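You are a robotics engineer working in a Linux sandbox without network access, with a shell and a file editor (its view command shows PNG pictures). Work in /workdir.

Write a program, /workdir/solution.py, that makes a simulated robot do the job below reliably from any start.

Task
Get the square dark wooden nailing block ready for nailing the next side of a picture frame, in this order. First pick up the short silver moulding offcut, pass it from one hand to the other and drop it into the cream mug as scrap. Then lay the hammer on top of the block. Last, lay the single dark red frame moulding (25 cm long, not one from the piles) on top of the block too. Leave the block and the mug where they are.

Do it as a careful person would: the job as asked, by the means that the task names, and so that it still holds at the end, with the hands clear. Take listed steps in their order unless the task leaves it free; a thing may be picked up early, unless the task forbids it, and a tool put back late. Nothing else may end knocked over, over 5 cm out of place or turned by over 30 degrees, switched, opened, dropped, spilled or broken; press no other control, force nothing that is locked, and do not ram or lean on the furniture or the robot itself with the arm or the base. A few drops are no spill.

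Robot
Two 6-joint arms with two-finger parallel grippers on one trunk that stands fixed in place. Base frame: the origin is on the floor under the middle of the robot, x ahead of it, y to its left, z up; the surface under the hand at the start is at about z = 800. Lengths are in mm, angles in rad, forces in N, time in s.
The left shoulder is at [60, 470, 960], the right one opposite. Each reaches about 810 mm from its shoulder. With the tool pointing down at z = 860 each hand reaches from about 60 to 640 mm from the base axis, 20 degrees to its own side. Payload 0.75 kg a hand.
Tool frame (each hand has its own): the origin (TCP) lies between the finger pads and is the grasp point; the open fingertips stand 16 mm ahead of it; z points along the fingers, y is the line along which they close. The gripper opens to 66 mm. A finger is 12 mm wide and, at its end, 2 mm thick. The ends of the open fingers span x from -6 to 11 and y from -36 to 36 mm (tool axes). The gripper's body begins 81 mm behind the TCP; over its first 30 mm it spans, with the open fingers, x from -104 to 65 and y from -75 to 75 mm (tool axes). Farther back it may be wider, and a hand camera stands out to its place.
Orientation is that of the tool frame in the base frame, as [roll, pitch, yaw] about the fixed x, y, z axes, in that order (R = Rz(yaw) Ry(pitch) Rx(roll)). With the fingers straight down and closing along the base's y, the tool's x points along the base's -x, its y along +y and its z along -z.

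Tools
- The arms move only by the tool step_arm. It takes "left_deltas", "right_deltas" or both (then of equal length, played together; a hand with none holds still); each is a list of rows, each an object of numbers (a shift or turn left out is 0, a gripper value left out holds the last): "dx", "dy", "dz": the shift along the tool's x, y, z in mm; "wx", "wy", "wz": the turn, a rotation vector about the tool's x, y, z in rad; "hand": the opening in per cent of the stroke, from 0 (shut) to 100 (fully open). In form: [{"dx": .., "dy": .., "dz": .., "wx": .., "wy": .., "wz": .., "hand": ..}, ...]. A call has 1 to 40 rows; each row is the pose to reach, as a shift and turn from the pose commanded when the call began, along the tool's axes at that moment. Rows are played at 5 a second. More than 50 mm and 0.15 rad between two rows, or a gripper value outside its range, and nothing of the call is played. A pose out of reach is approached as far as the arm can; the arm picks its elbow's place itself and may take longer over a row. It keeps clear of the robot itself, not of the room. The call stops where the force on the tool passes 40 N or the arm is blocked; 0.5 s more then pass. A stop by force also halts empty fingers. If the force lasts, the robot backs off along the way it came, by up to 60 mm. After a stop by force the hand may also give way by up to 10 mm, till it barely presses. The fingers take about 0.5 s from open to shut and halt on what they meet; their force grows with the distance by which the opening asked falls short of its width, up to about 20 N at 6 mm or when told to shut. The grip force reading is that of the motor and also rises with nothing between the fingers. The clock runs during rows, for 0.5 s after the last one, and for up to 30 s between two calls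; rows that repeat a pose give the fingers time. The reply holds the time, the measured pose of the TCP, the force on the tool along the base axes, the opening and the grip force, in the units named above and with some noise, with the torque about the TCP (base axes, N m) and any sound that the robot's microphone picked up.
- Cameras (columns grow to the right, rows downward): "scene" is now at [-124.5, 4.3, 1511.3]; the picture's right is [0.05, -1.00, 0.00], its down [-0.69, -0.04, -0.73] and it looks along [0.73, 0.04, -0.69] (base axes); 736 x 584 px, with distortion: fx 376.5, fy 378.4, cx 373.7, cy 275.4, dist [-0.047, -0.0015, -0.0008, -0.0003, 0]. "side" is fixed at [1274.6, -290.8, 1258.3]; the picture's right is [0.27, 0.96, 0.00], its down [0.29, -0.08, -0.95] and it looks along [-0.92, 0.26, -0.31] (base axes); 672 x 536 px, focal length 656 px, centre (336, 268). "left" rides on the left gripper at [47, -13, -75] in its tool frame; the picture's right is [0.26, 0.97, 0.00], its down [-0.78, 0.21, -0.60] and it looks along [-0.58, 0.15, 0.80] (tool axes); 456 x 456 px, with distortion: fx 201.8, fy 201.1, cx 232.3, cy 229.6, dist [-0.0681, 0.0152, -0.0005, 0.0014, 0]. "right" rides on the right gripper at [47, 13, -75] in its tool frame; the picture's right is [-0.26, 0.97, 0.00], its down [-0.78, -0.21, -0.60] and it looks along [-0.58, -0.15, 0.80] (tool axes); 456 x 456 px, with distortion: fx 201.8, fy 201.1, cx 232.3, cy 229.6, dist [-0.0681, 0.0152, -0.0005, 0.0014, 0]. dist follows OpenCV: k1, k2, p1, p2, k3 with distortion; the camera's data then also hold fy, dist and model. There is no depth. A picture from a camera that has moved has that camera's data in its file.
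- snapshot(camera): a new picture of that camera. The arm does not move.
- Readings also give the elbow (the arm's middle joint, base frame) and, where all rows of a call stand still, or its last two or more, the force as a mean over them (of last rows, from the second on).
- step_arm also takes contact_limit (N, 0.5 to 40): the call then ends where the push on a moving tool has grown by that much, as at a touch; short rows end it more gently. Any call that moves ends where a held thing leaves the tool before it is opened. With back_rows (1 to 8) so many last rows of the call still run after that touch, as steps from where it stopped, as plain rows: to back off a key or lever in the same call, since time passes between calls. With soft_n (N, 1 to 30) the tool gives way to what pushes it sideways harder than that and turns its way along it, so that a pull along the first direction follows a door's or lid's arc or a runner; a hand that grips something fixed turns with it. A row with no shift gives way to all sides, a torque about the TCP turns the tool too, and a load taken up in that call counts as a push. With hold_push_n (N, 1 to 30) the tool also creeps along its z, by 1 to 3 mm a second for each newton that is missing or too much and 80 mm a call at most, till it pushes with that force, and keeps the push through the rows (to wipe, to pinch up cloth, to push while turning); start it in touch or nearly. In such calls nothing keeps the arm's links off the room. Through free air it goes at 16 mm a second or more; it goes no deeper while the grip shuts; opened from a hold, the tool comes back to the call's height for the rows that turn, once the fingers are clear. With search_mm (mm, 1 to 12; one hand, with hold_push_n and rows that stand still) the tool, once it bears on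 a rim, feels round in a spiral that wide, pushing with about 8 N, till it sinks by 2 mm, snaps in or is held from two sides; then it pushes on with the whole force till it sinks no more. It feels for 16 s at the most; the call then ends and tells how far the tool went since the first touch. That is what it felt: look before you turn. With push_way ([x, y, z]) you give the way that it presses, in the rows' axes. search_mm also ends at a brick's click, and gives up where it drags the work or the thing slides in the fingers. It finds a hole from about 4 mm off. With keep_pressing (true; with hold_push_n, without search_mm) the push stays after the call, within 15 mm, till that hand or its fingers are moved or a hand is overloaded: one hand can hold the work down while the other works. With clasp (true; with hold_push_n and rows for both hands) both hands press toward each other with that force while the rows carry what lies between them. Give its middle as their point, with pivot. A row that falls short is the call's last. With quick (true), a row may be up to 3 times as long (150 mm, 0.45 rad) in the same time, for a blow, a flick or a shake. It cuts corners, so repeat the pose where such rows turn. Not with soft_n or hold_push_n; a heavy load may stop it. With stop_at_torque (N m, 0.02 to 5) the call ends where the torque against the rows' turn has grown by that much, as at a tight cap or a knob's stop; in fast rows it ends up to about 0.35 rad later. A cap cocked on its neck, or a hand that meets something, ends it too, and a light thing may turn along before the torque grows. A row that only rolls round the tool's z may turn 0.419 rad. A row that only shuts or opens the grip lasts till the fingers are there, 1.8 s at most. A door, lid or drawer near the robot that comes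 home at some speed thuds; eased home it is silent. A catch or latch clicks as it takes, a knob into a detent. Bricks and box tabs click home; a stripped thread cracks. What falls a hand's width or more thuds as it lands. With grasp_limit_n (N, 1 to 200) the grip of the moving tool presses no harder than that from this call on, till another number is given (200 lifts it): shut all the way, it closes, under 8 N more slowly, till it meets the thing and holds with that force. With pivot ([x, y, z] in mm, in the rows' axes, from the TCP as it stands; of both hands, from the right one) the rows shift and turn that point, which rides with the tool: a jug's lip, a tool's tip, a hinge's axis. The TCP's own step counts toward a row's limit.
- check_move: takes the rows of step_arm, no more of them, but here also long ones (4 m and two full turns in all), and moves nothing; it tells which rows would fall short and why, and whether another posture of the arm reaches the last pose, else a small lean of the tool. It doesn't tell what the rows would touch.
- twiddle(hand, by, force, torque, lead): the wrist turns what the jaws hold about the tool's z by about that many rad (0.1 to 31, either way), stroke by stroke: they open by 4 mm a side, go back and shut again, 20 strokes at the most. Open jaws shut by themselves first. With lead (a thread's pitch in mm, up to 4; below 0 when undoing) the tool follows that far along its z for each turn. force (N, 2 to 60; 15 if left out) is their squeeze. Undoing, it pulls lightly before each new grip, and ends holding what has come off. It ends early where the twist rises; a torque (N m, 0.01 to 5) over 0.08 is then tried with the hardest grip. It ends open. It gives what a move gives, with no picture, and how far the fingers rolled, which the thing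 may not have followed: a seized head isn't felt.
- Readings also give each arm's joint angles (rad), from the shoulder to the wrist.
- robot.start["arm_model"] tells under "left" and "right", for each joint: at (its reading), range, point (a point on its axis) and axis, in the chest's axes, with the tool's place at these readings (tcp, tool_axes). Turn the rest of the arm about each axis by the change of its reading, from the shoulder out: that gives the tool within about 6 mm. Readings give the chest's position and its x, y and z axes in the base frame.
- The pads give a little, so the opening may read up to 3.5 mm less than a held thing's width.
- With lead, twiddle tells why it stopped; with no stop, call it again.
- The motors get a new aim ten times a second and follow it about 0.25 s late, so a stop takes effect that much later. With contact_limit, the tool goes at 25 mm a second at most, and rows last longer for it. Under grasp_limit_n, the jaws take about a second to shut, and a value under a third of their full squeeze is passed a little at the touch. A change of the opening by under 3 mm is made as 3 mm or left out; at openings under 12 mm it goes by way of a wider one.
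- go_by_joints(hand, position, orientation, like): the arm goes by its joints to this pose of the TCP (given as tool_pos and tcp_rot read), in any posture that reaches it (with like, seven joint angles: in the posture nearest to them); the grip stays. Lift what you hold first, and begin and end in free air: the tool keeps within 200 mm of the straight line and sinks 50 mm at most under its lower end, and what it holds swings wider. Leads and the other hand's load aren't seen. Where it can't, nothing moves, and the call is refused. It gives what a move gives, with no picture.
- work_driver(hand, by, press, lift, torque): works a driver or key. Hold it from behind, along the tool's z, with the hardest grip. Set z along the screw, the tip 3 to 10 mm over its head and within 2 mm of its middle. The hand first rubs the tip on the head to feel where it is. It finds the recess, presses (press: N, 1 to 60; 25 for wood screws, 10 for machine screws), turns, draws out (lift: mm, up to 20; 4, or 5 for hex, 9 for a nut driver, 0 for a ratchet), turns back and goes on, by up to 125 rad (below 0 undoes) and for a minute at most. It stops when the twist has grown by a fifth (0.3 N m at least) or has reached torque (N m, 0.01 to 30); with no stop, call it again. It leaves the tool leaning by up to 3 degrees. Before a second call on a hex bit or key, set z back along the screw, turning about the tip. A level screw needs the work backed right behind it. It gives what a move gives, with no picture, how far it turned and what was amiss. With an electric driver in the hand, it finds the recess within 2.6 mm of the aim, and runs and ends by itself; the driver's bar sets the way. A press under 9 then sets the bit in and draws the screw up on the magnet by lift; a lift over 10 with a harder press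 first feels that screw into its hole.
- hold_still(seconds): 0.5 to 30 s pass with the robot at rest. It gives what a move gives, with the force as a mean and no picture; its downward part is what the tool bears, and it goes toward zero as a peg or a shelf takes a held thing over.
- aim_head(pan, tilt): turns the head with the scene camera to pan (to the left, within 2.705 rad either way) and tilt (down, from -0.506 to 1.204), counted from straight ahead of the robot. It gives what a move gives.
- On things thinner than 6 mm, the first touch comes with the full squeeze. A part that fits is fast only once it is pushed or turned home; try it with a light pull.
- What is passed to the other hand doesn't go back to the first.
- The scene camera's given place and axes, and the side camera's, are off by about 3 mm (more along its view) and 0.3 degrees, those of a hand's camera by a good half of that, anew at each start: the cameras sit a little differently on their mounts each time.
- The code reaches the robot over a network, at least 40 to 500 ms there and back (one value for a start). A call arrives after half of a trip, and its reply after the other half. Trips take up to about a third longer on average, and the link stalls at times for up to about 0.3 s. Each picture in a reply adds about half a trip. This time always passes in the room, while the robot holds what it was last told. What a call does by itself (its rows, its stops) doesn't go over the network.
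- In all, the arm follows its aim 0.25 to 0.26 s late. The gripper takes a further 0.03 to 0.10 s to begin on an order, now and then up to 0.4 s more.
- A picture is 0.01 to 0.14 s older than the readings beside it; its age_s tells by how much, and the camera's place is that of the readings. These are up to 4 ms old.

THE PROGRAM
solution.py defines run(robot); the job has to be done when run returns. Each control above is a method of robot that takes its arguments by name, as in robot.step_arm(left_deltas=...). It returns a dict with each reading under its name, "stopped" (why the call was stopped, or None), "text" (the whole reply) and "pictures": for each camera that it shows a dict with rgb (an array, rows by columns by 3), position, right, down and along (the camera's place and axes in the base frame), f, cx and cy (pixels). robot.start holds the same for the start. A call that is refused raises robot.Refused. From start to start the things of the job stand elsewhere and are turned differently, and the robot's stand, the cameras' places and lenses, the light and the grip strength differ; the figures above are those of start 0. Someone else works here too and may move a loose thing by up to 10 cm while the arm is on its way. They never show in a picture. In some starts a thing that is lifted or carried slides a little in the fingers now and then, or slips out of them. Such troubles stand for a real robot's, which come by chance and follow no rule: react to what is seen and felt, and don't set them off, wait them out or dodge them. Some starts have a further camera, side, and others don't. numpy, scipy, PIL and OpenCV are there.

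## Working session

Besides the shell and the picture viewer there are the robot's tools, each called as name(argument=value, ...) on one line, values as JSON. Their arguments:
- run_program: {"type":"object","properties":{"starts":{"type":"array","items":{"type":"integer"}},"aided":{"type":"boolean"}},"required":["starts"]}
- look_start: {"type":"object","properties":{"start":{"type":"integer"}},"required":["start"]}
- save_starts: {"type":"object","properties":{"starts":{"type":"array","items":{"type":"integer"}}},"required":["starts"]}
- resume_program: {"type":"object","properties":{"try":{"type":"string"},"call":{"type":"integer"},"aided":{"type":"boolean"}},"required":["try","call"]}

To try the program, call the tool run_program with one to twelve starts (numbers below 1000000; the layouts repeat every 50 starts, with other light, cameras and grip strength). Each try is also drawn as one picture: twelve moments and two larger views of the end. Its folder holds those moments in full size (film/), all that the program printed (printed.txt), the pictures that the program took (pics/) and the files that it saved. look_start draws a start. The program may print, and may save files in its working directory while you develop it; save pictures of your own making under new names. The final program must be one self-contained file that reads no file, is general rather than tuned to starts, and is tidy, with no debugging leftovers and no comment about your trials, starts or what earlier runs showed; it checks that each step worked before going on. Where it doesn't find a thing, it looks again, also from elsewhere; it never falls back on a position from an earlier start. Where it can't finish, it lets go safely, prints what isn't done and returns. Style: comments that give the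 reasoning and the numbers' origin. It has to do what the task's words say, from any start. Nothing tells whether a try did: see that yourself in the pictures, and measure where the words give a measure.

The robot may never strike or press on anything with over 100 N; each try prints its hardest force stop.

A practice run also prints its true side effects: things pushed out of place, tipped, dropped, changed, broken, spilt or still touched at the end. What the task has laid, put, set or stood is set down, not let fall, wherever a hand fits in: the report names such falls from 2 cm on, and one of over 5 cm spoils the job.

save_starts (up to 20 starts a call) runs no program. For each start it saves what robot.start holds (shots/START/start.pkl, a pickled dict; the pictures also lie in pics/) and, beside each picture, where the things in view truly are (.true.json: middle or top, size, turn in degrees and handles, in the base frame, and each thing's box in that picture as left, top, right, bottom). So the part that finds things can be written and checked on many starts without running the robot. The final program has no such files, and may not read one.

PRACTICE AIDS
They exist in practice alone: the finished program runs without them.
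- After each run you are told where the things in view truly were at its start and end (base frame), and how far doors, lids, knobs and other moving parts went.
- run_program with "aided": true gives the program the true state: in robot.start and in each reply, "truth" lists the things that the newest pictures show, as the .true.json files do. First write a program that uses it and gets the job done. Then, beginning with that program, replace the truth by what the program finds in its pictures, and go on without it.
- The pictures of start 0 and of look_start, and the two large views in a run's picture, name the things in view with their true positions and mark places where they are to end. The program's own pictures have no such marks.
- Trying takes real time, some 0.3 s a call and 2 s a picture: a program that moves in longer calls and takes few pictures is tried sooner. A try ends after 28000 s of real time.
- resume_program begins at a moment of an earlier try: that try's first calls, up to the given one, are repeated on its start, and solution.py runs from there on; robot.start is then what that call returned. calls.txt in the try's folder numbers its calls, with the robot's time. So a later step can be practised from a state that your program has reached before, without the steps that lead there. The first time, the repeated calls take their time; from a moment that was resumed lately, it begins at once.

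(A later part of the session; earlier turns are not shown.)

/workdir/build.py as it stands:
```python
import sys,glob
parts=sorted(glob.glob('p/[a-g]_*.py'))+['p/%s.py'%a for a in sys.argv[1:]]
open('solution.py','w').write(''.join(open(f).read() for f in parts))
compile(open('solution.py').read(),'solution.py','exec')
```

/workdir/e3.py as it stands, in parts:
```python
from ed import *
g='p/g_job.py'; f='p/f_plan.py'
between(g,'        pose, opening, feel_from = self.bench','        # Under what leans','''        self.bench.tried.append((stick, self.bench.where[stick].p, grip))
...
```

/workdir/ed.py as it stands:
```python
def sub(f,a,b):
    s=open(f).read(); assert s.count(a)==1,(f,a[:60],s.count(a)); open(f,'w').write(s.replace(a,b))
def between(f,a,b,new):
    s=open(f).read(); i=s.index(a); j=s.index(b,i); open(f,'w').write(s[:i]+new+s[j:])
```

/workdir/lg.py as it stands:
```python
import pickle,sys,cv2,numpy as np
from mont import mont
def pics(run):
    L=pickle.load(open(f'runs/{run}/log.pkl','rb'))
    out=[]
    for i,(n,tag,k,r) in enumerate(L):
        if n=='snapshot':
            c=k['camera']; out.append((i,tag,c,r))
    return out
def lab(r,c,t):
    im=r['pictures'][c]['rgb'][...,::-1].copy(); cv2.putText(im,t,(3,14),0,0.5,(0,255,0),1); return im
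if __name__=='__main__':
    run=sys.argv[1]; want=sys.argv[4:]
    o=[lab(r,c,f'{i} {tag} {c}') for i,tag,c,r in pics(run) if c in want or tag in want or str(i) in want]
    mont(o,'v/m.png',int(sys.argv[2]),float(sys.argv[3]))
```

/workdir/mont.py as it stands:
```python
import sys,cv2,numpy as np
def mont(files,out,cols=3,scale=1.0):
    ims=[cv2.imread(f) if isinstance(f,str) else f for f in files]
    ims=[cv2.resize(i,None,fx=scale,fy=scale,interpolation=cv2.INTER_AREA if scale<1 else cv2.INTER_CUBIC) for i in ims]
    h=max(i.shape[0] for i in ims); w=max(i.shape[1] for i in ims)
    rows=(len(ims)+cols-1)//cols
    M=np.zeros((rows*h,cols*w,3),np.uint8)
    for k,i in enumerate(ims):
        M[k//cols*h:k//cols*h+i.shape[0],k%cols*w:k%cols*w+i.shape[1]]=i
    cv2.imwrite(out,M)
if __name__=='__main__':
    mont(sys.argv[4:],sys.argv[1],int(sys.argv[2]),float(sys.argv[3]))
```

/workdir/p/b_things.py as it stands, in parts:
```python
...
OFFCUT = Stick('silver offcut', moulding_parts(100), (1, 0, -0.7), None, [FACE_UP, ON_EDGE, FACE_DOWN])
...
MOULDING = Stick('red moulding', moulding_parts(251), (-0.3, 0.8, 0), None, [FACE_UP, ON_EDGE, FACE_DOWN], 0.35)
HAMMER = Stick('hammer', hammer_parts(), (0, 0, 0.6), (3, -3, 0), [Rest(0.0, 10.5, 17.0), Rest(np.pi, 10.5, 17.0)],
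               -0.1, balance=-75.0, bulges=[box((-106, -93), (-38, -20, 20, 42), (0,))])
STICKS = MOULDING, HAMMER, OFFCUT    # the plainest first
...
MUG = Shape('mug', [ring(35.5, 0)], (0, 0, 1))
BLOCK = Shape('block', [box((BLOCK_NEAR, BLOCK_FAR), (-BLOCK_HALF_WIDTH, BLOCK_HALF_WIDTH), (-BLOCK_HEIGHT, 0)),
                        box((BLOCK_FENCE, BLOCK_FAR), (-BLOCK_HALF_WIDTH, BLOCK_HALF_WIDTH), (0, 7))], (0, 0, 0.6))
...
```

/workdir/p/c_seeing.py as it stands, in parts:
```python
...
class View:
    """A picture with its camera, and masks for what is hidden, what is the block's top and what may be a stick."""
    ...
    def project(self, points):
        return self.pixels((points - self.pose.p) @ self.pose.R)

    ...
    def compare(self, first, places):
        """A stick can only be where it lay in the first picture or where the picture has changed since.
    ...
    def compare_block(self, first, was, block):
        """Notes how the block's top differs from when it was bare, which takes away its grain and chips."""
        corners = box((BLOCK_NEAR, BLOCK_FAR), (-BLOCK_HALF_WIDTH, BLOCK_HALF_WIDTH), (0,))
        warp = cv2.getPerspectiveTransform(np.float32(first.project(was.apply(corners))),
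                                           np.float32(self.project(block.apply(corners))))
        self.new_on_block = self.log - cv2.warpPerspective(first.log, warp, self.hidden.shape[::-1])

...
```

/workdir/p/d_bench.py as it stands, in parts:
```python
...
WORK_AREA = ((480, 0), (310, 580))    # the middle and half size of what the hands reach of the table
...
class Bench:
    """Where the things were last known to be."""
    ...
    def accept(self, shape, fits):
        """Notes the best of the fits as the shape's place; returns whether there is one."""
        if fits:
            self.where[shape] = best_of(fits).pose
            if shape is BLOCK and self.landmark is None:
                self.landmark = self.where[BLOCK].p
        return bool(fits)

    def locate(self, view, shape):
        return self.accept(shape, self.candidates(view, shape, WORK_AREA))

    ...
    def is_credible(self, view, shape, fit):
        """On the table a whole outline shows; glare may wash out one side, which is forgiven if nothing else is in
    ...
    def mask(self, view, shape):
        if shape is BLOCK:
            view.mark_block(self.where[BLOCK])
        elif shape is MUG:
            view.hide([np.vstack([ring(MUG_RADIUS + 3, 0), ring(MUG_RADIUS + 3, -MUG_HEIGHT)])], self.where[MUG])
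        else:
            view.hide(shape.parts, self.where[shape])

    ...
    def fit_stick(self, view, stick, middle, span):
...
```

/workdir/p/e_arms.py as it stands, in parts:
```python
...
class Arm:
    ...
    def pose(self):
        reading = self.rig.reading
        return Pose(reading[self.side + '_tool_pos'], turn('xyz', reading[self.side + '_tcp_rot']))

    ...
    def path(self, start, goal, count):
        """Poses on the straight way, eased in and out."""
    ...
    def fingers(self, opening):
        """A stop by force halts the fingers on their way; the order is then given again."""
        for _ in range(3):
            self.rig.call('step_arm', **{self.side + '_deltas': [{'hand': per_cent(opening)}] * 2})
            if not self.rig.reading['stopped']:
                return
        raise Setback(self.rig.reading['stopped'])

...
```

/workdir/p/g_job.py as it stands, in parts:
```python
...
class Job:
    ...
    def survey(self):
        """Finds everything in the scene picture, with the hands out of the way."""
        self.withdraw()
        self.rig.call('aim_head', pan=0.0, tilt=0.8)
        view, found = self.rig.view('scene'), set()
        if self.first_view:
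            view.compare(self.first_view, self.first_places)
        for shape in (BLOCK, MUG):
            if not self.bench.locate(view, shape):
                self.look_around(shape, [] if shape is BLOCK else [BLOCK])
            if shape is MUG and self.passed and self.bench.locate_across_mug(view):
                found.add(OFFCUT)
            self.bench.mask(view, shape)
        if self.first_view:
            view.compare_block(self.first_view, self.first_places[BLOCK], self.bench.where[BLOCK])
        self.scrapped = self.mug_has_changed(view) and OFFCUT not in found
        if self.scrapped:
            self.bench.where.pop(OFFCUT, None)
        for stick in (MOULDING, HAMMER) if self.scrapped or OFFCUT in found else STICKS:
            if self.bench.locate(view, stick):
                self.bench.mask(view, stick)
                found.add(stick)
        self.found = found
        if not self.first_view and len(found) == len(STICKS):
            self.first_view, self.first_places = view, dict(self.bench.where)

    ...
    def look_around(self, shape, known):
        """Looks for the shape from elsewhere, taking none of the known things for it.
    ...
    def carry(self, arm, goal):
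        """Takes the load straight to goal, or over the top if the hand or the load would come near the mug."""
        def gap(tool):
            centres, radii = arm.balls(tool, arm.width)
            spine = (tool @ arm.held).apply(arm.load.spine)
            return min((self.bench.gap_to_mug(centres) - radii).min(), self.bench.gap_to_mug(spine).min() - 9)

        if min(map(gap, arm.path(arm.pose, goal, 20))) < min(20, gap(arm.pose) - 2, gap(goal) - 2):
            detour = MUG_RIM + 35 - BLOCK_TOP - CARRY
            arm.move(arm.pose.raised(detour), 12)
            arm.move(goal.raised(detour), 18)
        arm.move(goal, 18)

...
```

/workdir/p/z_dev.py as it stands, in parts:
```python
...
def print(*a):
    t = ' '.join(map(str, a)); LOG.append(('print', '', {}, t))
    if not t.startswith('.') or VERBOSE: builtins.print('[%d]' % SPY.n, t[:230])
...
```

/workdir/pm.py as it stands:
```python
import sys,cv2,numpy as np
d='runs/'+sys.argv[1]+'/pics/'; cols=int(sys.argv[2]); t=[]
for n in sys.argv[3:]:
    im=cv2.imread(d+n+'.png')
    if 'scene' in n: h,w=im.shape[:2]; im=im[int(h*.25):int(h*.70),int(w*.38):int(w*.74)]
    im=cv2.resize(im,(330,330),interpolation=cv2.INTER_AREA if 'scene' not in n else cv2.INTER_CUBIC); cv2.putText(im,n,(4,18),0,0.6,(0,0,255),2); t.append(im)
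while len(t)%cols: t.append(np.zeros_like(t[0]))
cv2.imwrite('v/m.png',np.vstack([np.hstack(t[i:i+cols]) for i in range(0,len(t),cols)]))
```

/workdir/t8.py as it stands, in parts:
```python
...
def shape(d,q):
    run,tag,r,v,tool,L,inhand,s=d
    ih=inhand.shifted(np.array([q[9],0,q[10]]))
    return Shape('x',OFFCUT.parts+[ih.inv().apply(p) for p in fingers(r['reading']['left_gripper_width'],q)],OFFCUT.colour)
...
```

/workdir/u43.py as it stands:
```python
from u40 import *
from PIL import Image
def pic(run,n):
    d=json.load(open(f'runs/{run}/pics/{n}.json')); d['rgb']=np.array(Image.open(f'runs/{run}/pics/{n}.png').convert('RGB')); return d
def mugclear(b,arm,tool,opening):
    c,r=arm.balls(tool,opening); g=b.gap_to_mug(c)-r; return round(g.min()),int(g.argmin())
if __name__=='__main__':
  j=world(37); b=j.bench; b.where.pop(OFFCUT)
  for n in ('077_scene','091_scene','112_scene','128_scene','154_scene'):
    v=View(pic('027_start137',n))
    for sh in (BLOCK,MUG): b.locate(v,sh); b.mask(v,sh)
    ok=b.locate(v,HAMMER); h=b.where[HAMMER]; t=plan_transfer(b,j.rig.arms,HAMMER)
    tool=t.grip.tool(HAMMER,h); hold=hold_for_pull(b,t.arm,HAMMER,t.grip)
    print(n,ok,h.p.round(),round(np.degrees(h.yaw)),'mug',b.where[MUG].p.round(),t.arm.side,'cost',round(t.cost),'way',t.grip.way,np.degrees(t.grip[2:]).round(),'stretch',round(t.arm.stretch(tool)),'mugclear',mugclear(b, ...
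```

View /workdir/v/ends.png

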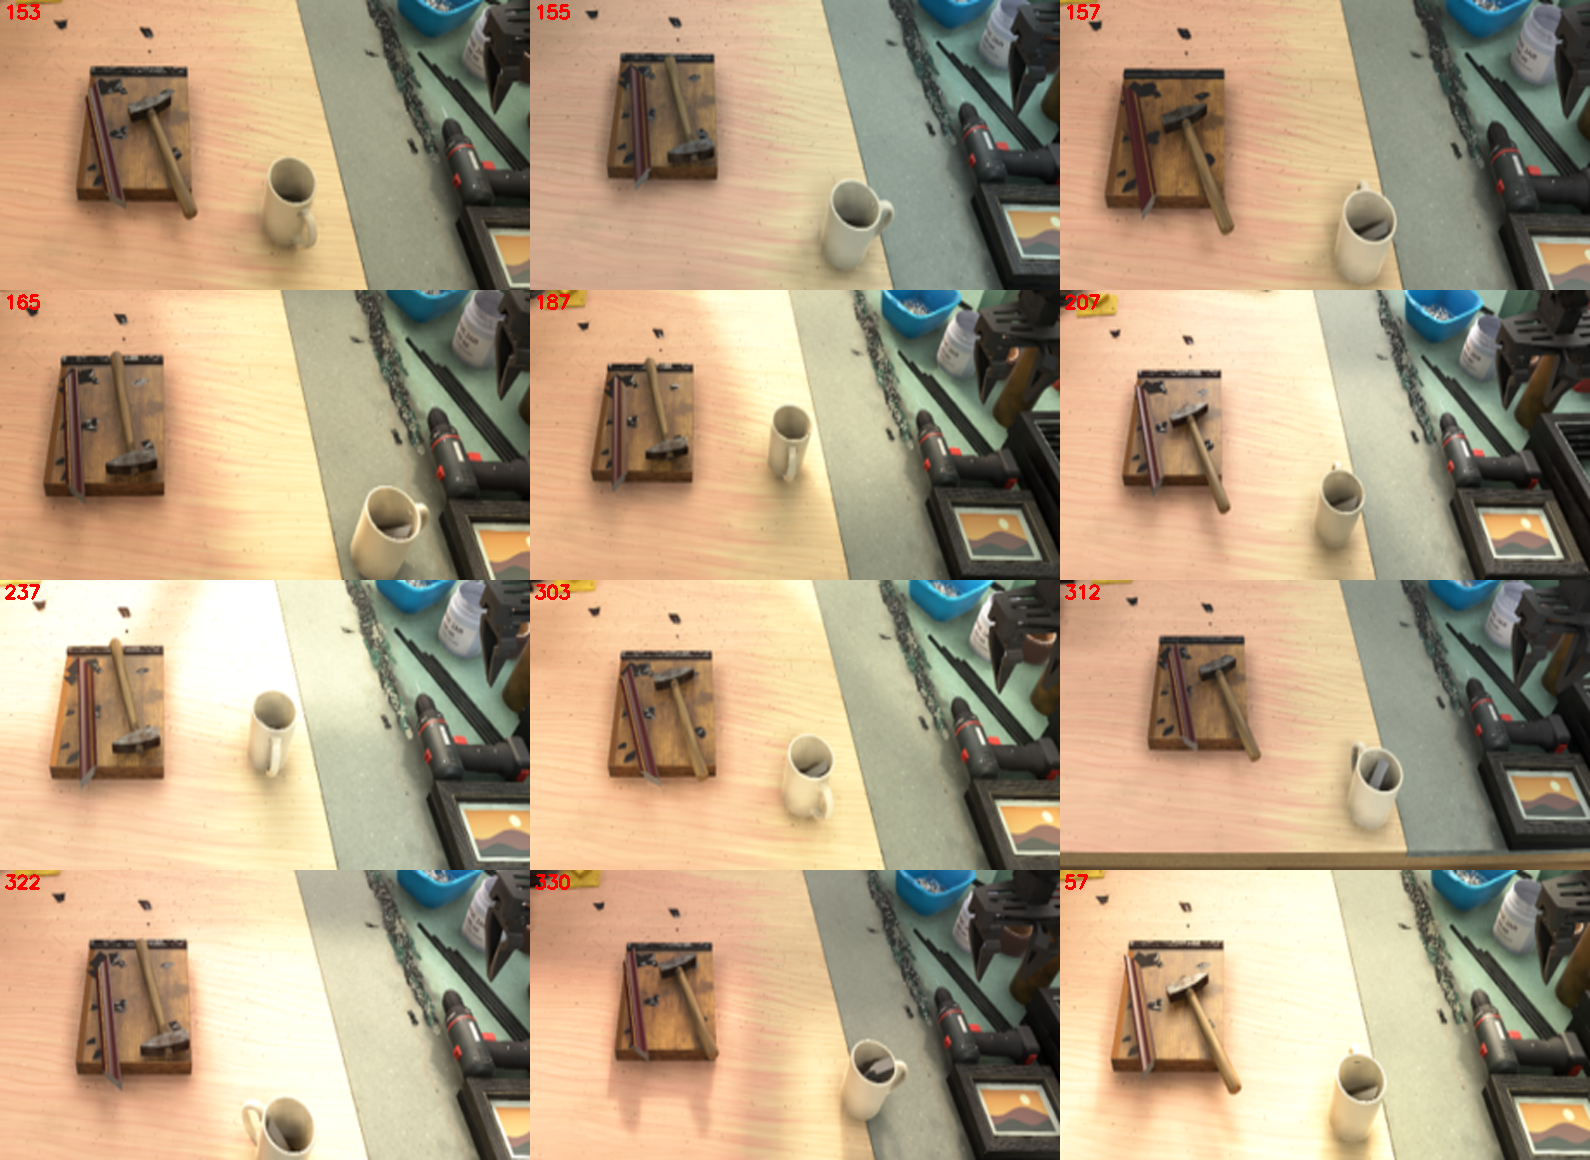

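```bash
cd /workdir && python pm.py 032_start330 4 052_right 056_right 059_right 063_right 089_scene; sed -n 42,76p runs/032_start330/calls.txt | tr '\n' ';'; echo; ls runs/032_start330/film; cat runs/032_start187/calls.txt | tr '\n' ';' | sed 's/step_arm//g'; ls runs/032_start187/pics | grep png | tr '\n' ' '
```

```text
42 77.1 s snapshot;43 82.1 s step_arm;44 86.4 s step_arm;45 86.5 s snapshot;46 91.0 s step_arm;47 91.1 s snapshot;48 92.3 s step_arm;49 96.6 s step_arm;50 96.7 s snapshot;51 98.2 s step_arm;52 99.2 s step_arm;53 100.2 s step_arm;54 101.2 s step_arm;55 102.3 s step_arm;56 103.3 s step_arm;57 104.3 s step_arm;58 105.4 s step_arm;59 106.4 s step_arm;60 107.5 s step_arm;61 108.5 s step_arm;62 109.6 s step_arm;63 110.6 s step_arm;64 111.6 s step_arm;65 112.7 s step_arm;66 113.7 s step_arm;67 114.9 s step_arm;68 117.4 s step_arm;69 118.6 s step_arm;70 123.5 s step_arm;71 124.6 s aim_head;72 124.7 s snapshot;73 137.4 s step_arm;74 137.6 s snapshot;75 140.1 s step_arm;76 140.3 s snapshot;
00_0s.png
01_23s.png
02_49s.png
03_67s.png
04_91s.png
05_108s.png
06_137s.png
07_160s.png
08_186s.png
09_223s.png
10_257s.png
11_286s.png
1 4.0 s ;2 5.4 s aim_head;3 5.7 s snapshot;4 25.6 s ;5 25.9 s snapshot;6 28.8 s ;7 29.1 s snapshot;8 31.5 s ;9 32.7 s ;10 33.0 s snapshot;11 35.0 s ;12 35.3 s snapshot;13 37.0 s ;14 38.2 s ;15 39.5 s ;16 40.9 s ;17 43.7 s ;18 45.0 s ;19 49.2 s ;20 50.4 s ;21 55.5 s ;22 57.7 s ;23 58.0 s snapshot;24 59.5 s ;25 60.9 s ;26 62.5 s ;27 63.7 s ;28 65.0 s ;29 65.3 s snapshot;30 66.8 s ;31 68.0 s ;32 69.3 s ;33 70.9 s ;34 72.2 s ;35 73.4 s ;36 74.7 s ;37 75.1 s snapshot;38 76.5 s ;39 77.8 s ;40 79.0 s ;41 80.5 s ;42 81.7 s ;43 82.9 s ;44 84.2 s ;45 85.8 s ;46 87.2 s ;47 89.4 s ;48 95.3 s ;49 95.6 s snapshot;50 100.0 s ;51 103.4 s ;52 103.7 s snapshot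;53 105.2 s ;54 106.5 s ;55 107.7 s ;56 109.1 s ;57 110.3 s ;58 111.6 s ;59 112.8 s ;60 114.0 s ;61 115.3 s ;62 116.5 s ;63 117.7 s ;64 119.2 s ;65 121.8 s ;66 123.2 s ;67 126.9 s ;68 128.2 s aim_head;69 128.5 s snapshot;70 140.4 s ;71 140.8 s snapshot;72 143.7 s ;73 144.0 s snapshot;74 146.3 s ;75 147.5 s ;76 147.8 s snapshot;77 149.7 s ;78 150.9 s ;79 152.2 s ;80 153.6 s ;81 154.8 s ;82 156.0 s ;83 157.5 s ;84 160.1 s ;85 161.3 s ;86 162.8 s ;87 164.0 s ;88 165.2 s ;89 166.5 s ;90 168.5 s ;91 173.2 s ;92 175.0 s ;93 175.3 s snapshot;94 177.3 s ;95 179.9 s ;96 181.4 s ;97 182.8 s ;98 184.0 s ;99 185.5 s ;100 187.7 s ;101 190.2 s ;102 195.6 s ;103 196.9 s aim_head;104 197.2 s snapshot;105 207.6 s ;106 207.9 s snapshot;107 210.6 s ;108 210.9 s snapshot;109 213.2 s ;110 214.5 s ;111 215.7 s ;112 217.0 s ;113 217.3 s snapshot;114 219.2 s ;115 220.4 s ;116 221.7 s ;117 222.9 s ;118 223.2 s snapshot;119 225.0 s ;120 226.4 s ;121 227.7 s ;122 229.1 s ;123 231.9 s ;124 233.4 s ;125 236.6 s ;126 237.0 s snapshot;127 239.0 s ;128 240.2 s ;129 241.4 s ;130 243.5 s ;131 244.9 s ;132 246.3 s ;133 247.6 s ;134 248.8 s ;135 250.5 s ;136 252.7 s ;137 254.9 s ;138 259.0 s ;139 260.3 s aim_head;140 260.6 s snapshot;141 268.7 s ;000_left.png 000_right.png 000_scene.png 000_side.png 004_scene.png 007_left.png 009_left.png 013_left.png 015_left.png 030_right.png 037_right.png 047_right.png 063_right.png 067_right.png 087_scene.png 090_right.png 092_right.png 095_right.png 116_scene.png 129_scene.png 131_left.png 134_left.png 139_left.png 145_left.png 154_scene.png 169_scene.png 
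```

View /workdir/v/m.png

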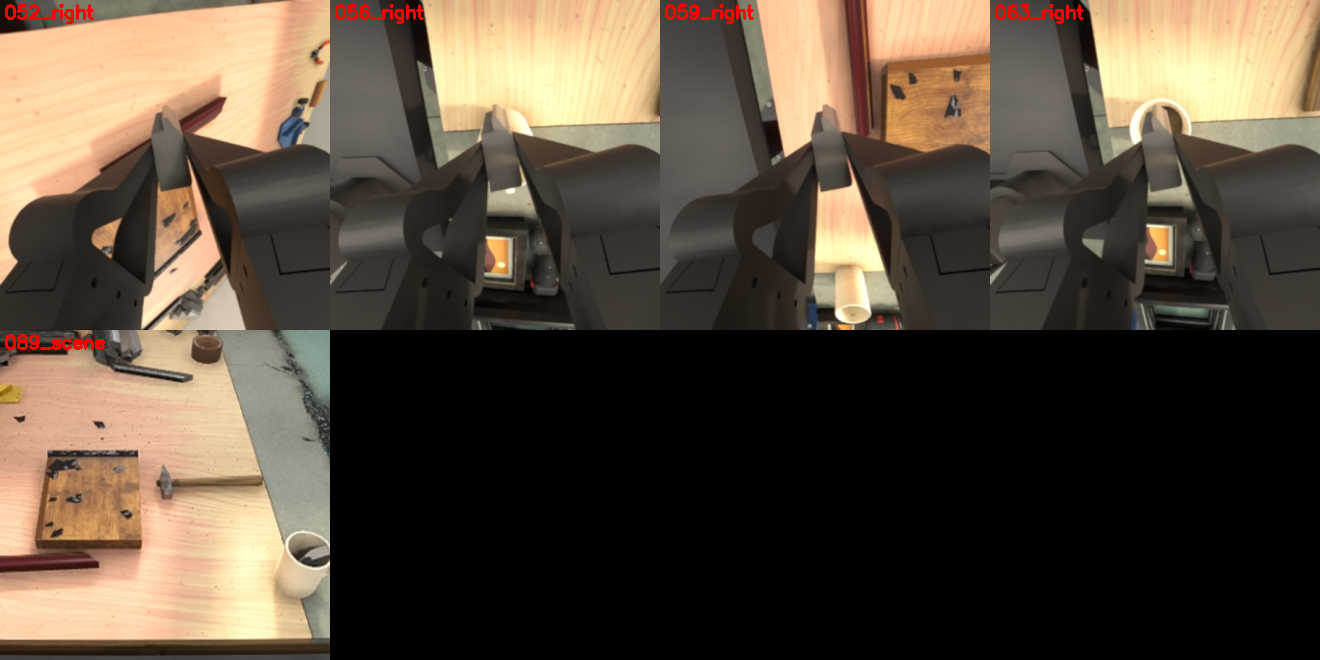

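```bash
cd /workdir && python - <<'E'
import cv2,numpy as np
d='runs/032_start330/'
a=cv2.imread(d+'film/05_108s.png'); b=cv2.imread(d+'film/11_286s.png'); print(a.shape)
s=cv2.imread(d+'pics/183_scene.png'); s=cv2.resize(s[300:400,490:590],(a.shape[0],a.shape[0]),interpolation=cv2.INTER_CUBIC)
h=cv2.resize(cv2.imread(d+'pics/063_right.png')[90:300,130:340],(a.shape[0],a.shape[0]),interpolation=cv2.INTER_CUBIC)
cv2.imwrite('v/m.png',np.vstack([np.hstack([a,s]),np.hstack([b,h])]))
E
```

```text
(400, 640, 3)
```

View /workdir/v/m.png

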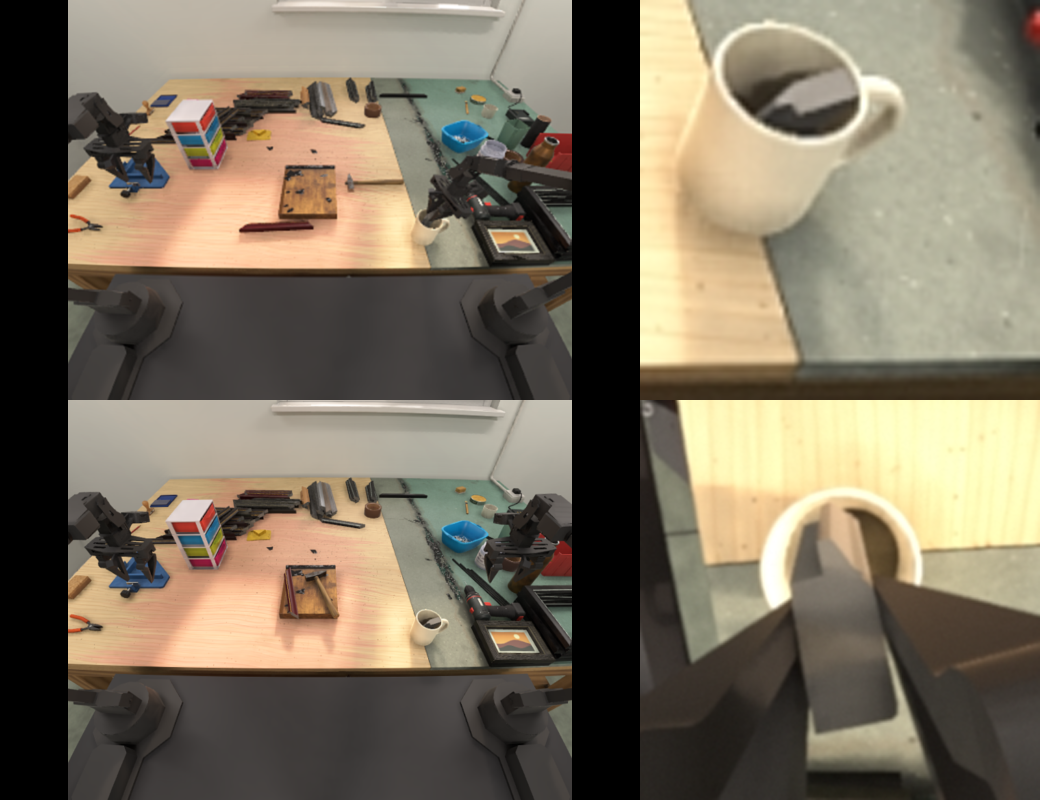

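```bash
cd /workdir && cp solution.py old/solution_032.py && python build.py z_resume && tail -5 solution.py | cut -c1-150
```

```text
        c, r = arm.balls(grip.tool(stick, j.bench.where[stick]), 46)
        print('pick at', j.bench.where[stick].p.round(), np.degrees(grip[2:]).round(), 'mug gap', round((j.bench.gap_to_mug(c) - r).min())); pick(j, a
    Job.pick = q
    job = Job(robot); job.rig.reading = r
    print(job.see_through(HAMMER))
```

resume_program(try="027_start137", call=87)

```text
start 137: the program ran to its end; ended at 861 s after 261 calls; force stops 0; side effects: mug was pushed out of place; picture: runs/033_start137/film.png
truly, at the start (base frame, mm): silver moulding offcut middle [373.0, 480.0, 809.0], turned 126.0 degrees; mug middle [433.0, -196.0, 847.0], turned 175.0 degrees; hammer middle [686.0, -232.0, 810.0], turned -29.0 degrees; nailing block top [522.0, 100.0, 830.0], turned -91.0 degrees; twenty-five centimetre red frame moulding middle [593.0, 311.0, 809.0], turned 177.0 degrees; nailing block middle [530.0, 100.0, 818.0], turned -90.0 degrees
truly, at the end (base frame, mm): mug middle [422.0, -160.0, 847.0], turned -124.0 degrees; hammer middle [511.0, 72.0, 841.0], turned 163.0 degrees; nailing block top [523.0, 98.0, 830.0], turned -90.0 degrees; twenty-five centimetre red frame moulding middle [593.0, 311.0, 809.0], turned 177.0 degrees; drill speed switch middle [423.0, -487.0, 826.0], slid to 0.0 (shut 0.0, open 10.0); charcoal picture frame middle [294.0, -574.0, 827.0], turned -92.0 degrees; cordless drill middle [423.0, -560.0, 825.0], turned -3.0 degrees; drill trigger middle [448.0, -557.0, 825.0], slid to -0.0 (shut 0.0, open 8.0); black picture frame middle [292.0, -572.0, 809.0], turned -90.0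 degrees; drill clutch ring middle [487.0, -518.0, 825.0], turned to -0.0 degrees (shut 0.0, open 288.0); rear battery catch middle [386.0, -649.0, 826.0], turned to -0.0 degrees (shut 0.0, open 10.0); drill chuck middle [520.0, -520.0, 824.0], turned to -0.0 degrees (shut 0.0, open 360.0); drill battery middle [414.0, -649.0, 825.0], turned -3.0 degrees; front battery catch middle [442.0, -652.0, 825.0], turned to -0.0 degrees (shut 0.0, open 10.0); black spacer strip middle [566.0, -620.0, 803.0], turned -161.0 degrees; bronze water bottle middle [555.0, -742.0, 919.0], turned -90.0 degrees
truly, parts that move: drill speed switch slides from 0 (shut) to 10 (open) mm: 0 at the start, 0 to 0 on the way, 0 at the end; drill trigger slides from 0 (shut) to 8 (open) mm: -0 at the start, -0 to -0 on the way, -0 at the end; drill clutch ring turns from 0 (shut) to 288 (open) degrees: -0 at the start, -0 to -0 on the way, -0 at the end; rear battery catch turns from 0 (shut) to 10 (open) degrees: -0 at the start, -0 to -0 on the way, -0 at the end; drill chuck turns from 0 (shut) to 360 (open) degrees: -0 at the start, -0 to -0 on the way, -0 at the end; front battery catch turns from 0 (shut) to 10 (open) degrees: -0 at the start, -0 to -0 on the way, -0 at the end; red mini drawer slides from 0 (shut) to 88 (open) mm: 0 at the start, 0 to 0 on the way, 0 at the end; blue mini drawer slides from 0 (shut) to 88 (open) mm: -0 at the start, -0 to -0 on the way, -0 at the end
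pull from [ 623. -264.  810.] [-35. -61.  -0.] 46.0
pull from [ 623. -264.  810.] [-35. -61.  -0.] 46.0
Setback: the hammer has been moved.
pick at [ 578. -304.  810.] [40. -4.] mug gap 17
pick at [537. 202. 837.] [30.  0.] mug gap 187
Setback: the hammer is not where it was seen.
pick at [453.  23. 840.] [30. -4.] mug gap 53
pick at [537. 200. 837.] [40.  0.] mug gap 175
Setback: the hammer is not where it was seen.
pick at [506.  58. 840.] [35.  0.] mug gap 52
Setback: the fingers did not close on the hammer as planned.
pick at [558.  46. 841.] [40. -8.] mug gap 75
Setback: the hammer is not where it was seen.
pick at [507.  59. 841.] [35.  0.] mug gap 53
Setback: the fingers did not close on the hammer as planned.
False
```

```bash
cd /workdir && python build.py && cmp solution.py old/solution_032.py; ls runs/033_start137/pics | grep png | tr '\n' ' '; sed -n 86,135p runs/033_start137/calls.txt | tr '\n' ';' | sed 's/step_arm//g'
```

```text
116_scene.png 119_right.png 121_right.png 136_scene.png 139_right.png 142_scene.png 146_scene.png 148_scene.png 153_right.png 155_right.png 157_right.png 168_scene.png 181_scene.png 184_scene.png 186_scene.png 188_left.png 190_left.png 193_left.png 195_right.png 197_right.png 199_right.png 203_left.png 205_left.png 209_scene.png 212_scene.png 214_scene.png 216_left.png 218_left.png 220_left.png 224_left.png 226_left.png 228_left.png 238_scene.png 251_scene.png 254_scene.png 256_scene.png 258_left.png 260_left.png 262_left.png 264_right.png 267_right.png 269_right.png 272_left.png 275_scene.png 278_scene.png 280_scene.png 282_left.png 284_left.png 286_left.png 288_right.png 290_right.png 293_right.png 296_left.png 298_left.png 301_left.png 312_scene.png 315_scene.png 317_scene.png 319_left.png 321_left.png 323_left.png 325_right.png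 327_right.png 329_right.png 333_left.png 336_scene.png 339_scene.png 341_scene.png 343_left.png 345_left.png 347_left.png 349_right.png 351_right.png 353_right.png 357_left.png 359_left.png 362_left.png 372_scene.png 375_scene.png 377_scene.png 379_left.png 381_left.png 383_left.png 385_right.png 387_right.png 389_right.png 86 151.1 s ;87 155.0 s ;88 156.1 s hold_still;89 157.2 s ;90 158.4 s aim_head;91 158.5 s snapshot;92 177.3 s ;93 177.5 s snapshot;94 179.8 s ;95 180.0 s snapshot;96 182.0 s ;97 183.3 s ;98 184.6 s ;99 185.6 s ;100 186.7 s ;101 187.9 s ;102 190.2 s ;103 191.5 s ;104 193.5 s ;105 196.2 s ;106 199.9 s ;107 201.0 s aim_head;108 201.2 s snapshot;109 219.9 s ;110 220.1 s snapshot;111 224.5 s ;112 225.6 s aim_head;113 225.8 s snapshot;114 238.8 s ;115 240.1 s aim_head;116 240.3 s snapshot;117 247.9 s aim_head;118 248.0 s snapshot;119 255.8 s ;120 265.8 s ;121 266.8 s ;122 267.0 s snapshot;123 269.6 s ;124 269.7 s snapshot;125 271.7 s ;126 271.8 s snapshot;127 273.4 s ;128 274.5 s ;129 275.8 s ;130 276.8 s ;131 277.9 s ;132 279.2 s ;133 281.6 s ;134 282.9 s ;135 290.6 s ;
```

View /workdir/runs/033_start137/film.png

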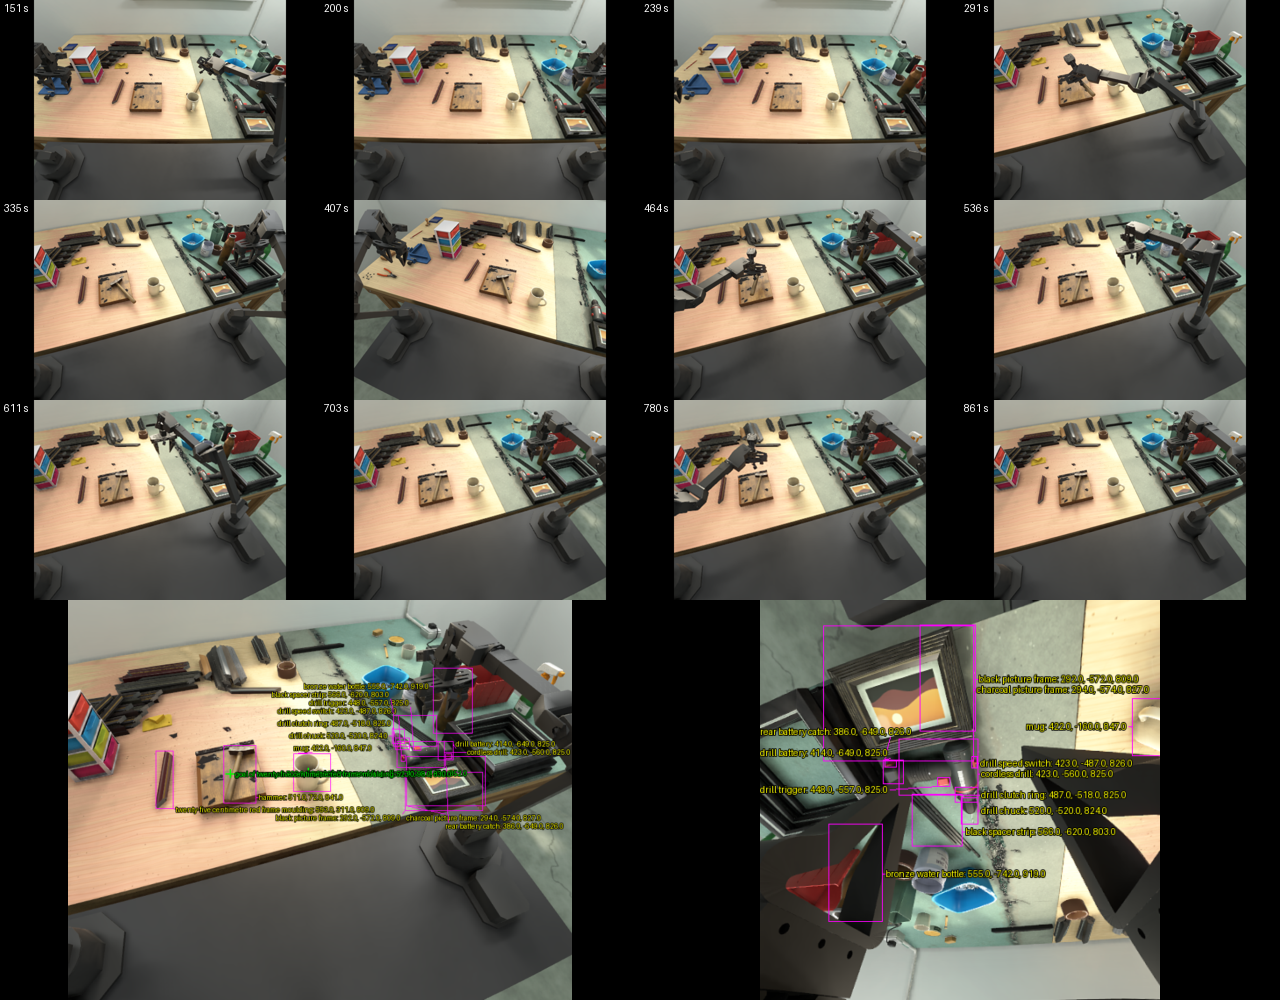

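```bash
cd /workdir && python - <<'E'
import cv2,numpy as np,json
from nlib import *
from u43 import pic
run='033_start137'; t=[]
for n in '116_scene 119_right 121_right 136_scene 139_right 142_scene 148_scene 153_right 155_right 157_right 168_scene 181_scene'.split():
    p=pic(run,n); im=p['rgb'][...,::-1]
    if 'scene' in n:
        x,y=View(p).project(np.array([500.,-200,830])).astype(int); im=im[y-90:y+90,x-90:x+90]
    im=cv2.resize(np.ascontiguousarray(im),(360,360),interpolation=cv2.INTER_CUBIC); cv2.putText(im,n,(4,18),0,0.6,(0,0,255),2); t.append(im)
cv2.imwrite('v/m.png',np.vstack([np.hstack(t[i:i+4]) for i in range(0,12,4)]))
E
```

```text
(no output)
```

View /workdir/v/m.png

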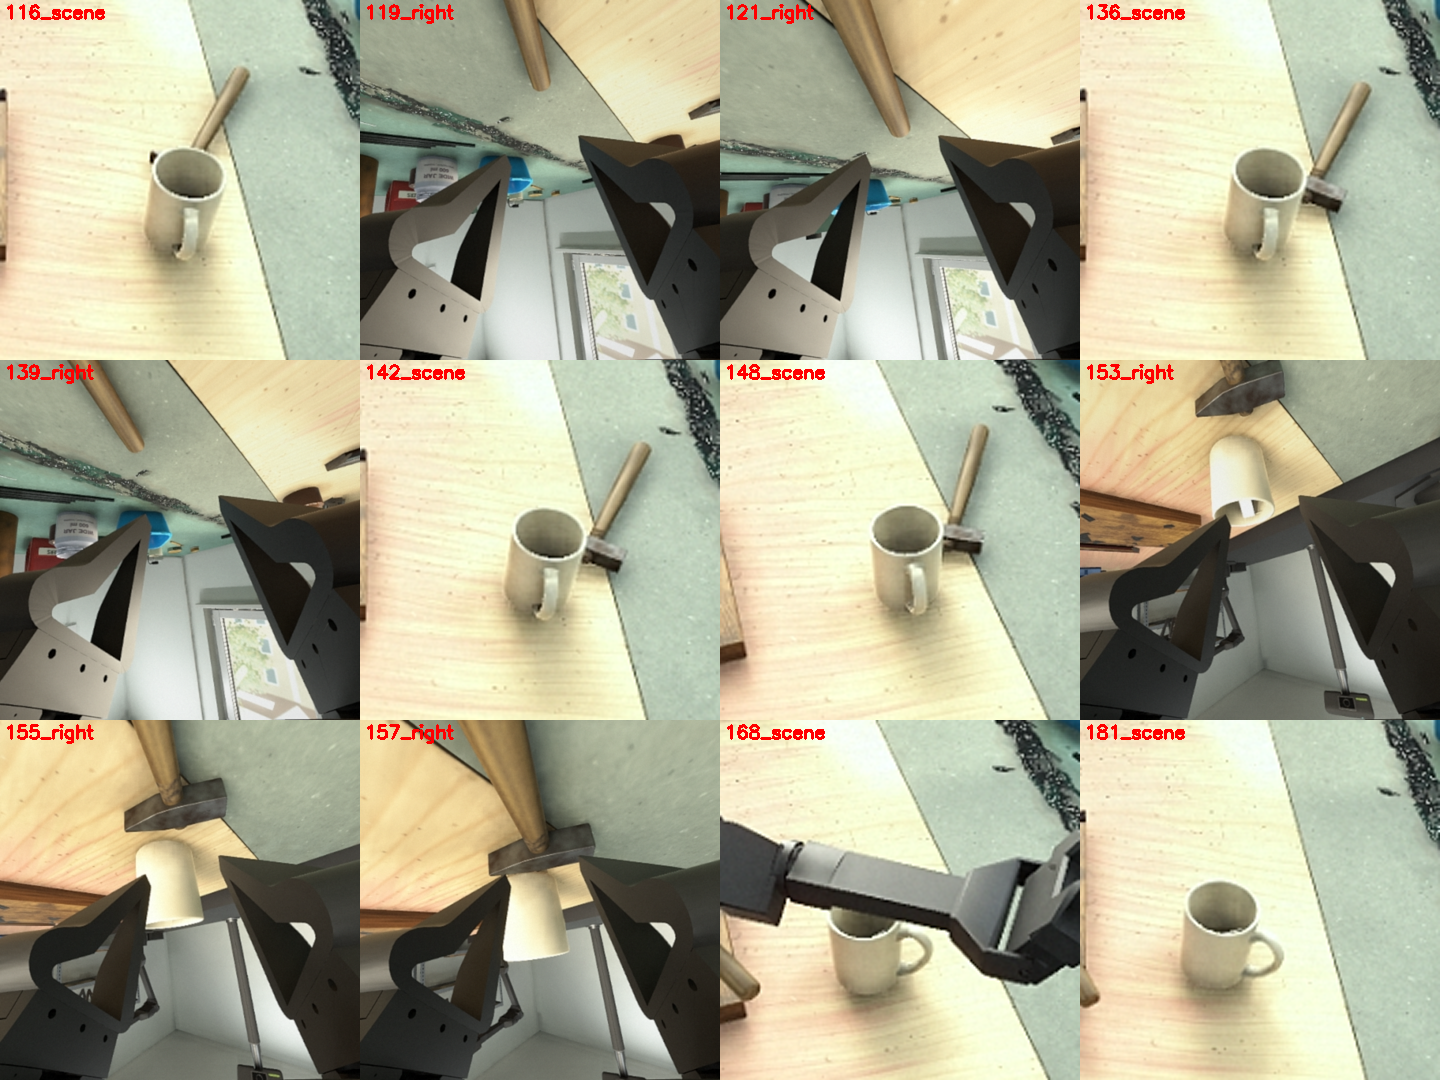

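```bash
cd /workdir && python - <<'E'
from ed import *
f='p/g_job.py'
sub(f,"""        if min(map(gap, arm.path(arm.pose, goal, 20))) < min(20, gap(arm.pose) - 2, gap(goal) - 2):
""","""        # A way that is no nearer than its ends is safe, unless these are already within the mug's margin.
        if min(map(gap, arm.path(arm.pose, goal, 20))) < np.clip(min(gap(arm.pose), gap(goal)) - 2, 0, 20):
""")
sub(f,"""            if self.bench.locate(view, stick):
                self.bench.mask(view, stick)
                found.add(stick)
        self.found = found
        if not self.first_view and len(found) == len(STICKS):
""","""            if not self.bench.locate(view, stick):
                if self.first_view:
                    continue
                self.look_around(stick, [BLOCK, MUG, *found])    # the work begins only once every place is known
            self.bench.mask(view, stick)
            found.add(stick)
        self.found = found
        if not self.first_view:
""")
sub('p/z_resume.py',"    job = Job(robot); job.rig.reading = r\n","    job = Job(robot); job.rig.reading = r\n    job.survey(); job.first_places[OFFCUT] = job.bench.where[HAMMER]\n")
E
sed -n 18,46p p/g_job.py; python build.py z_resume
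```

```text
    # ---- looking

    def survey(self):
        """Finds everything in the scene picture, with the hands out of the way."""
        self.withdraw()
        self.rig.call('aim_head', pan=0.0, tilt=0.8)
        view, found = self.rig.view('scene'), set()
        if self.first_view:
            view.compare(self.first_view, self.first_places)
        for shape in (BLOCK, MUG):
            if not self.bench.locate(view, shape):
                self.look_around(shape, [] if shape is BLOCK else [BLOCK])
            if shape is MUG and self.passed and self.bench.locate_across_mug(view):
                found.add(OFFCUT)
            self.bench.mask(view, shape)
        if self.first_view:
            view.compare_block(self.first_view, self.first_places[BLOCK], self.bench.where[BLOCK])
        self.scrapped = self.mug_has_changed(view) and OFFCUT not in found
        if self.scrapped:
            self.bench.where.pop(OFFCUT, None)
        for stick in (MOULDING, HAMMER) if self.scrapped or OFFCUT in found else STICKS:
            if not self.bench.locate(view, stick):
                if self.first_view:
                    continue
                self.look_around(stick, [BLOCK, MUG, *found])    # the work begins only once every place is known
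            self.bench.mask(view, stick)
            found.add(stick)
        self.found = found
```

resume_program(try="027_start137", call=87)

```text
start 137: the program ran to its end; ended at 339 s after 85 calls; force stops 0; side effects: none; picture: runs/034_start137/film.png
truly, at the start (base frame, mm): silver moulding offcut middle [373.0, 480.0, 809.0], turned 126.0 degrees; mug middle [433.0, -196.0, 847.0], turned 175.0 degrees; hammer middle [686.0, -232.0, 810.0], turned -29.0 degrees; nailing block top [522.0, 100.0, 830.0], turned -91.0 degrees; twenty-five centimetre red frame moulding middle [593.0, 311.0, 809.0], turned 177.0 degrees; nailing block middle [530.0, 100.0, 818.0], turned -90.0 degrees
truly, at the end (base frame, mm): silver moulding offcut middle [442.0, -192.0, 838.0], turned -33.0 degrees; mug middle [433.0, -196.0, 847.0], turned 175.0 degrees; hammer middle [460.0, 30.0, 840.0], turned -152.0 degrees; nailing block top [522.0, 100.0, 830.0], turned -91.0 degrees; twenty-five centimetre red frame moulding middle [593.0, 311.0, 809.0], turned 177.0 degrees; drill speed switch middle [423.0, -487.0, 826.0], slid to 0.0 (shut 0.0, open 10.0); charcoal picture frame middle [294.0, -574.0, 827.0], turned -92.0 degrees; cordless drill middle [423.0, -560.0, 825.0], turned -3.0 degrees; black picture frame middle [292.0, -572.0, 809.0], turned -90.0 degrees; drill trigger middle [448.0, -557.0, 825.0], slid to -0.0 (shut 0.0, open 8.0); drill clutch ring middle [487.0, -518.0, 825.0], turned to -0.0 degrees (shut 0.0, open 288.0); rear battery catch middle [386.0, -649.0, 826.0], turned to -0.0 degrees (shut 0.0, open 10.0); drill battery middle [414.0, -649.0, 825.0], turned -3.0 degrees; drill chuck middle [520.0, -520.0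, 824.0], turned to -0.0 degrees (shut 0.0, open 360.0); front battery catch middle [442.0, -652.0, 825.0], turned to -0.0 degrees (shut 0.0, open 10.0); bronze water bottle middle [555.0, -742.0, 919.0], turned -90.0 degrees
truly, parts that move: drill speed switch slides from 0 (shut) to 10 (open) mm: 0 at the start, 0 to 0 on the way, 0 at the end; drill trigger slides from 0 (shut) to 8 (open) mm: -0 at the start, -0 to -0 on the way, -0 at the end; drill clutch ring turns from 0 (shut) to 288 (open) degrees: -0 at the start, -0 to -0 on the way, -0 at the end; rear battery catch turns from 0 (shut) to 10 (open) degrees: -0 at the start, -0 to -0 on the way, -0 at the end; drill chuck turns from 0 (shut) to 360 (open) degrees: -0 at the start, -0 to -0 on the way, -0 at the end; front battery catch turns from 0 (shut) to 10 (open) degrees: -0 at the start, -0 to -0 on the way, -0 at the end; red mini drawer slides from 0 (shut) to 88 (open) mm: 0 at the start, 0 to 0 on the way, 0 at the end; blue mini drawer slides from 0 (shut) to 88 (open) mm: -0 at the start, -0 to -0 on the way, -0 at the end
pull from [ 623. -264.  810.] [-35. -61.  -0.] 46.0
pull from [ 623. -264.  810.] [-35. -61.  -0.] 46.0
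Setback: the hammer has been moved.
pick at [ 594. -309.  810.] [ 40. -12.] mug gap 33
True
```

```bash
cd /workdir && python build.py; ls runs/034_start137/pics | grep png | tr '\n' ' '; cat > u61.py <<'E'
from u43 import *
run='034_start137'; S=sorted(os.path.basename(f)[:-4] for f in glob.glob(f'runs/{run}/pics/*_scene.png'))
b=Bench(); v0=None
for n in S[:4]:
    v=View(pic(run,n))
    if v0: v.compare(v0,first)
    for sh in (BLOCK,MUG,MOULDING): b.locate(v,sh); b.mask(v,sh)
    if v0: v.compare_block(v0,first[BLOCK],b.where[BLOCK])
    F=sorted(b.fit_stick(v,HAMMER,*WORK_AREA),key=lambda f:-f.score)
    print(n,[(f.pose.p.round().tolist(),round(np.degrees(f.pose.yaw)),*np.round(f[1:],2).tolist(),bool(b.is_credible(v,HAMMER,f))) for f in F[:3]])
    b.accept(HAMMER,[f for f in F if b.is_credible(v,HAMMER,f)])
    if not v0: v0,first=v,dict(b.where); first[OFFCUT]=first[HAMMER]
E
sed -i '1a import os' u61.py; python u61.py
```

```text
116_scene.png 119_right.png 121_right.png 136_scene.png 139_right.png 142_scene.png 145_scene.png 147_scene.png 149_left.png 152_left.png 154_left.png 156_right.png 159_right.png 161_right.png 166_right.png 168_right.png 173_right.png 192_scene.png 207_scene.png 116_scene [([623.0, -264.0, 810.0], -30, 0.96, 0.48, 0.86, True), ([623.0, -264.0, 810.0], -30, 0.96, 0.47, 0.82, True), ([596.0, -262.0, 810.0], -31, 0.75, 0.41, 0.73, False)]
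136_scene [([592.0, -315.0, 810.0], -32, 0.76, 0.75, 0.85, False), ([592.0, -315.0, 810.0], -32, 0.76, 0.75, 0.85, False), ([590.0, -313.0, 810.0], -32, 0.76, 0.75, 0.81, False)]
142_scene [([592.0, -315.0, 810.0], -32, 0.77, 0.75, 0.85, False), ([592.0, -315.0, 810.0], -32, 0.77, 0.75, 0.85, False), ([590.0, -313.0, 810.0], -32, 0.77, 0.74, 0.81, False)]
145_scene [([584.0, -324.0, 810.0], -32, 0.67, 0.8, 0.77, False), ([584.0, -324.0, 810.0], -32, 0.67, 0.8, 0.77, False), ([560.0, -310.0, 810.0], -33, 0.65, 0.75, 0.74, False)]
```

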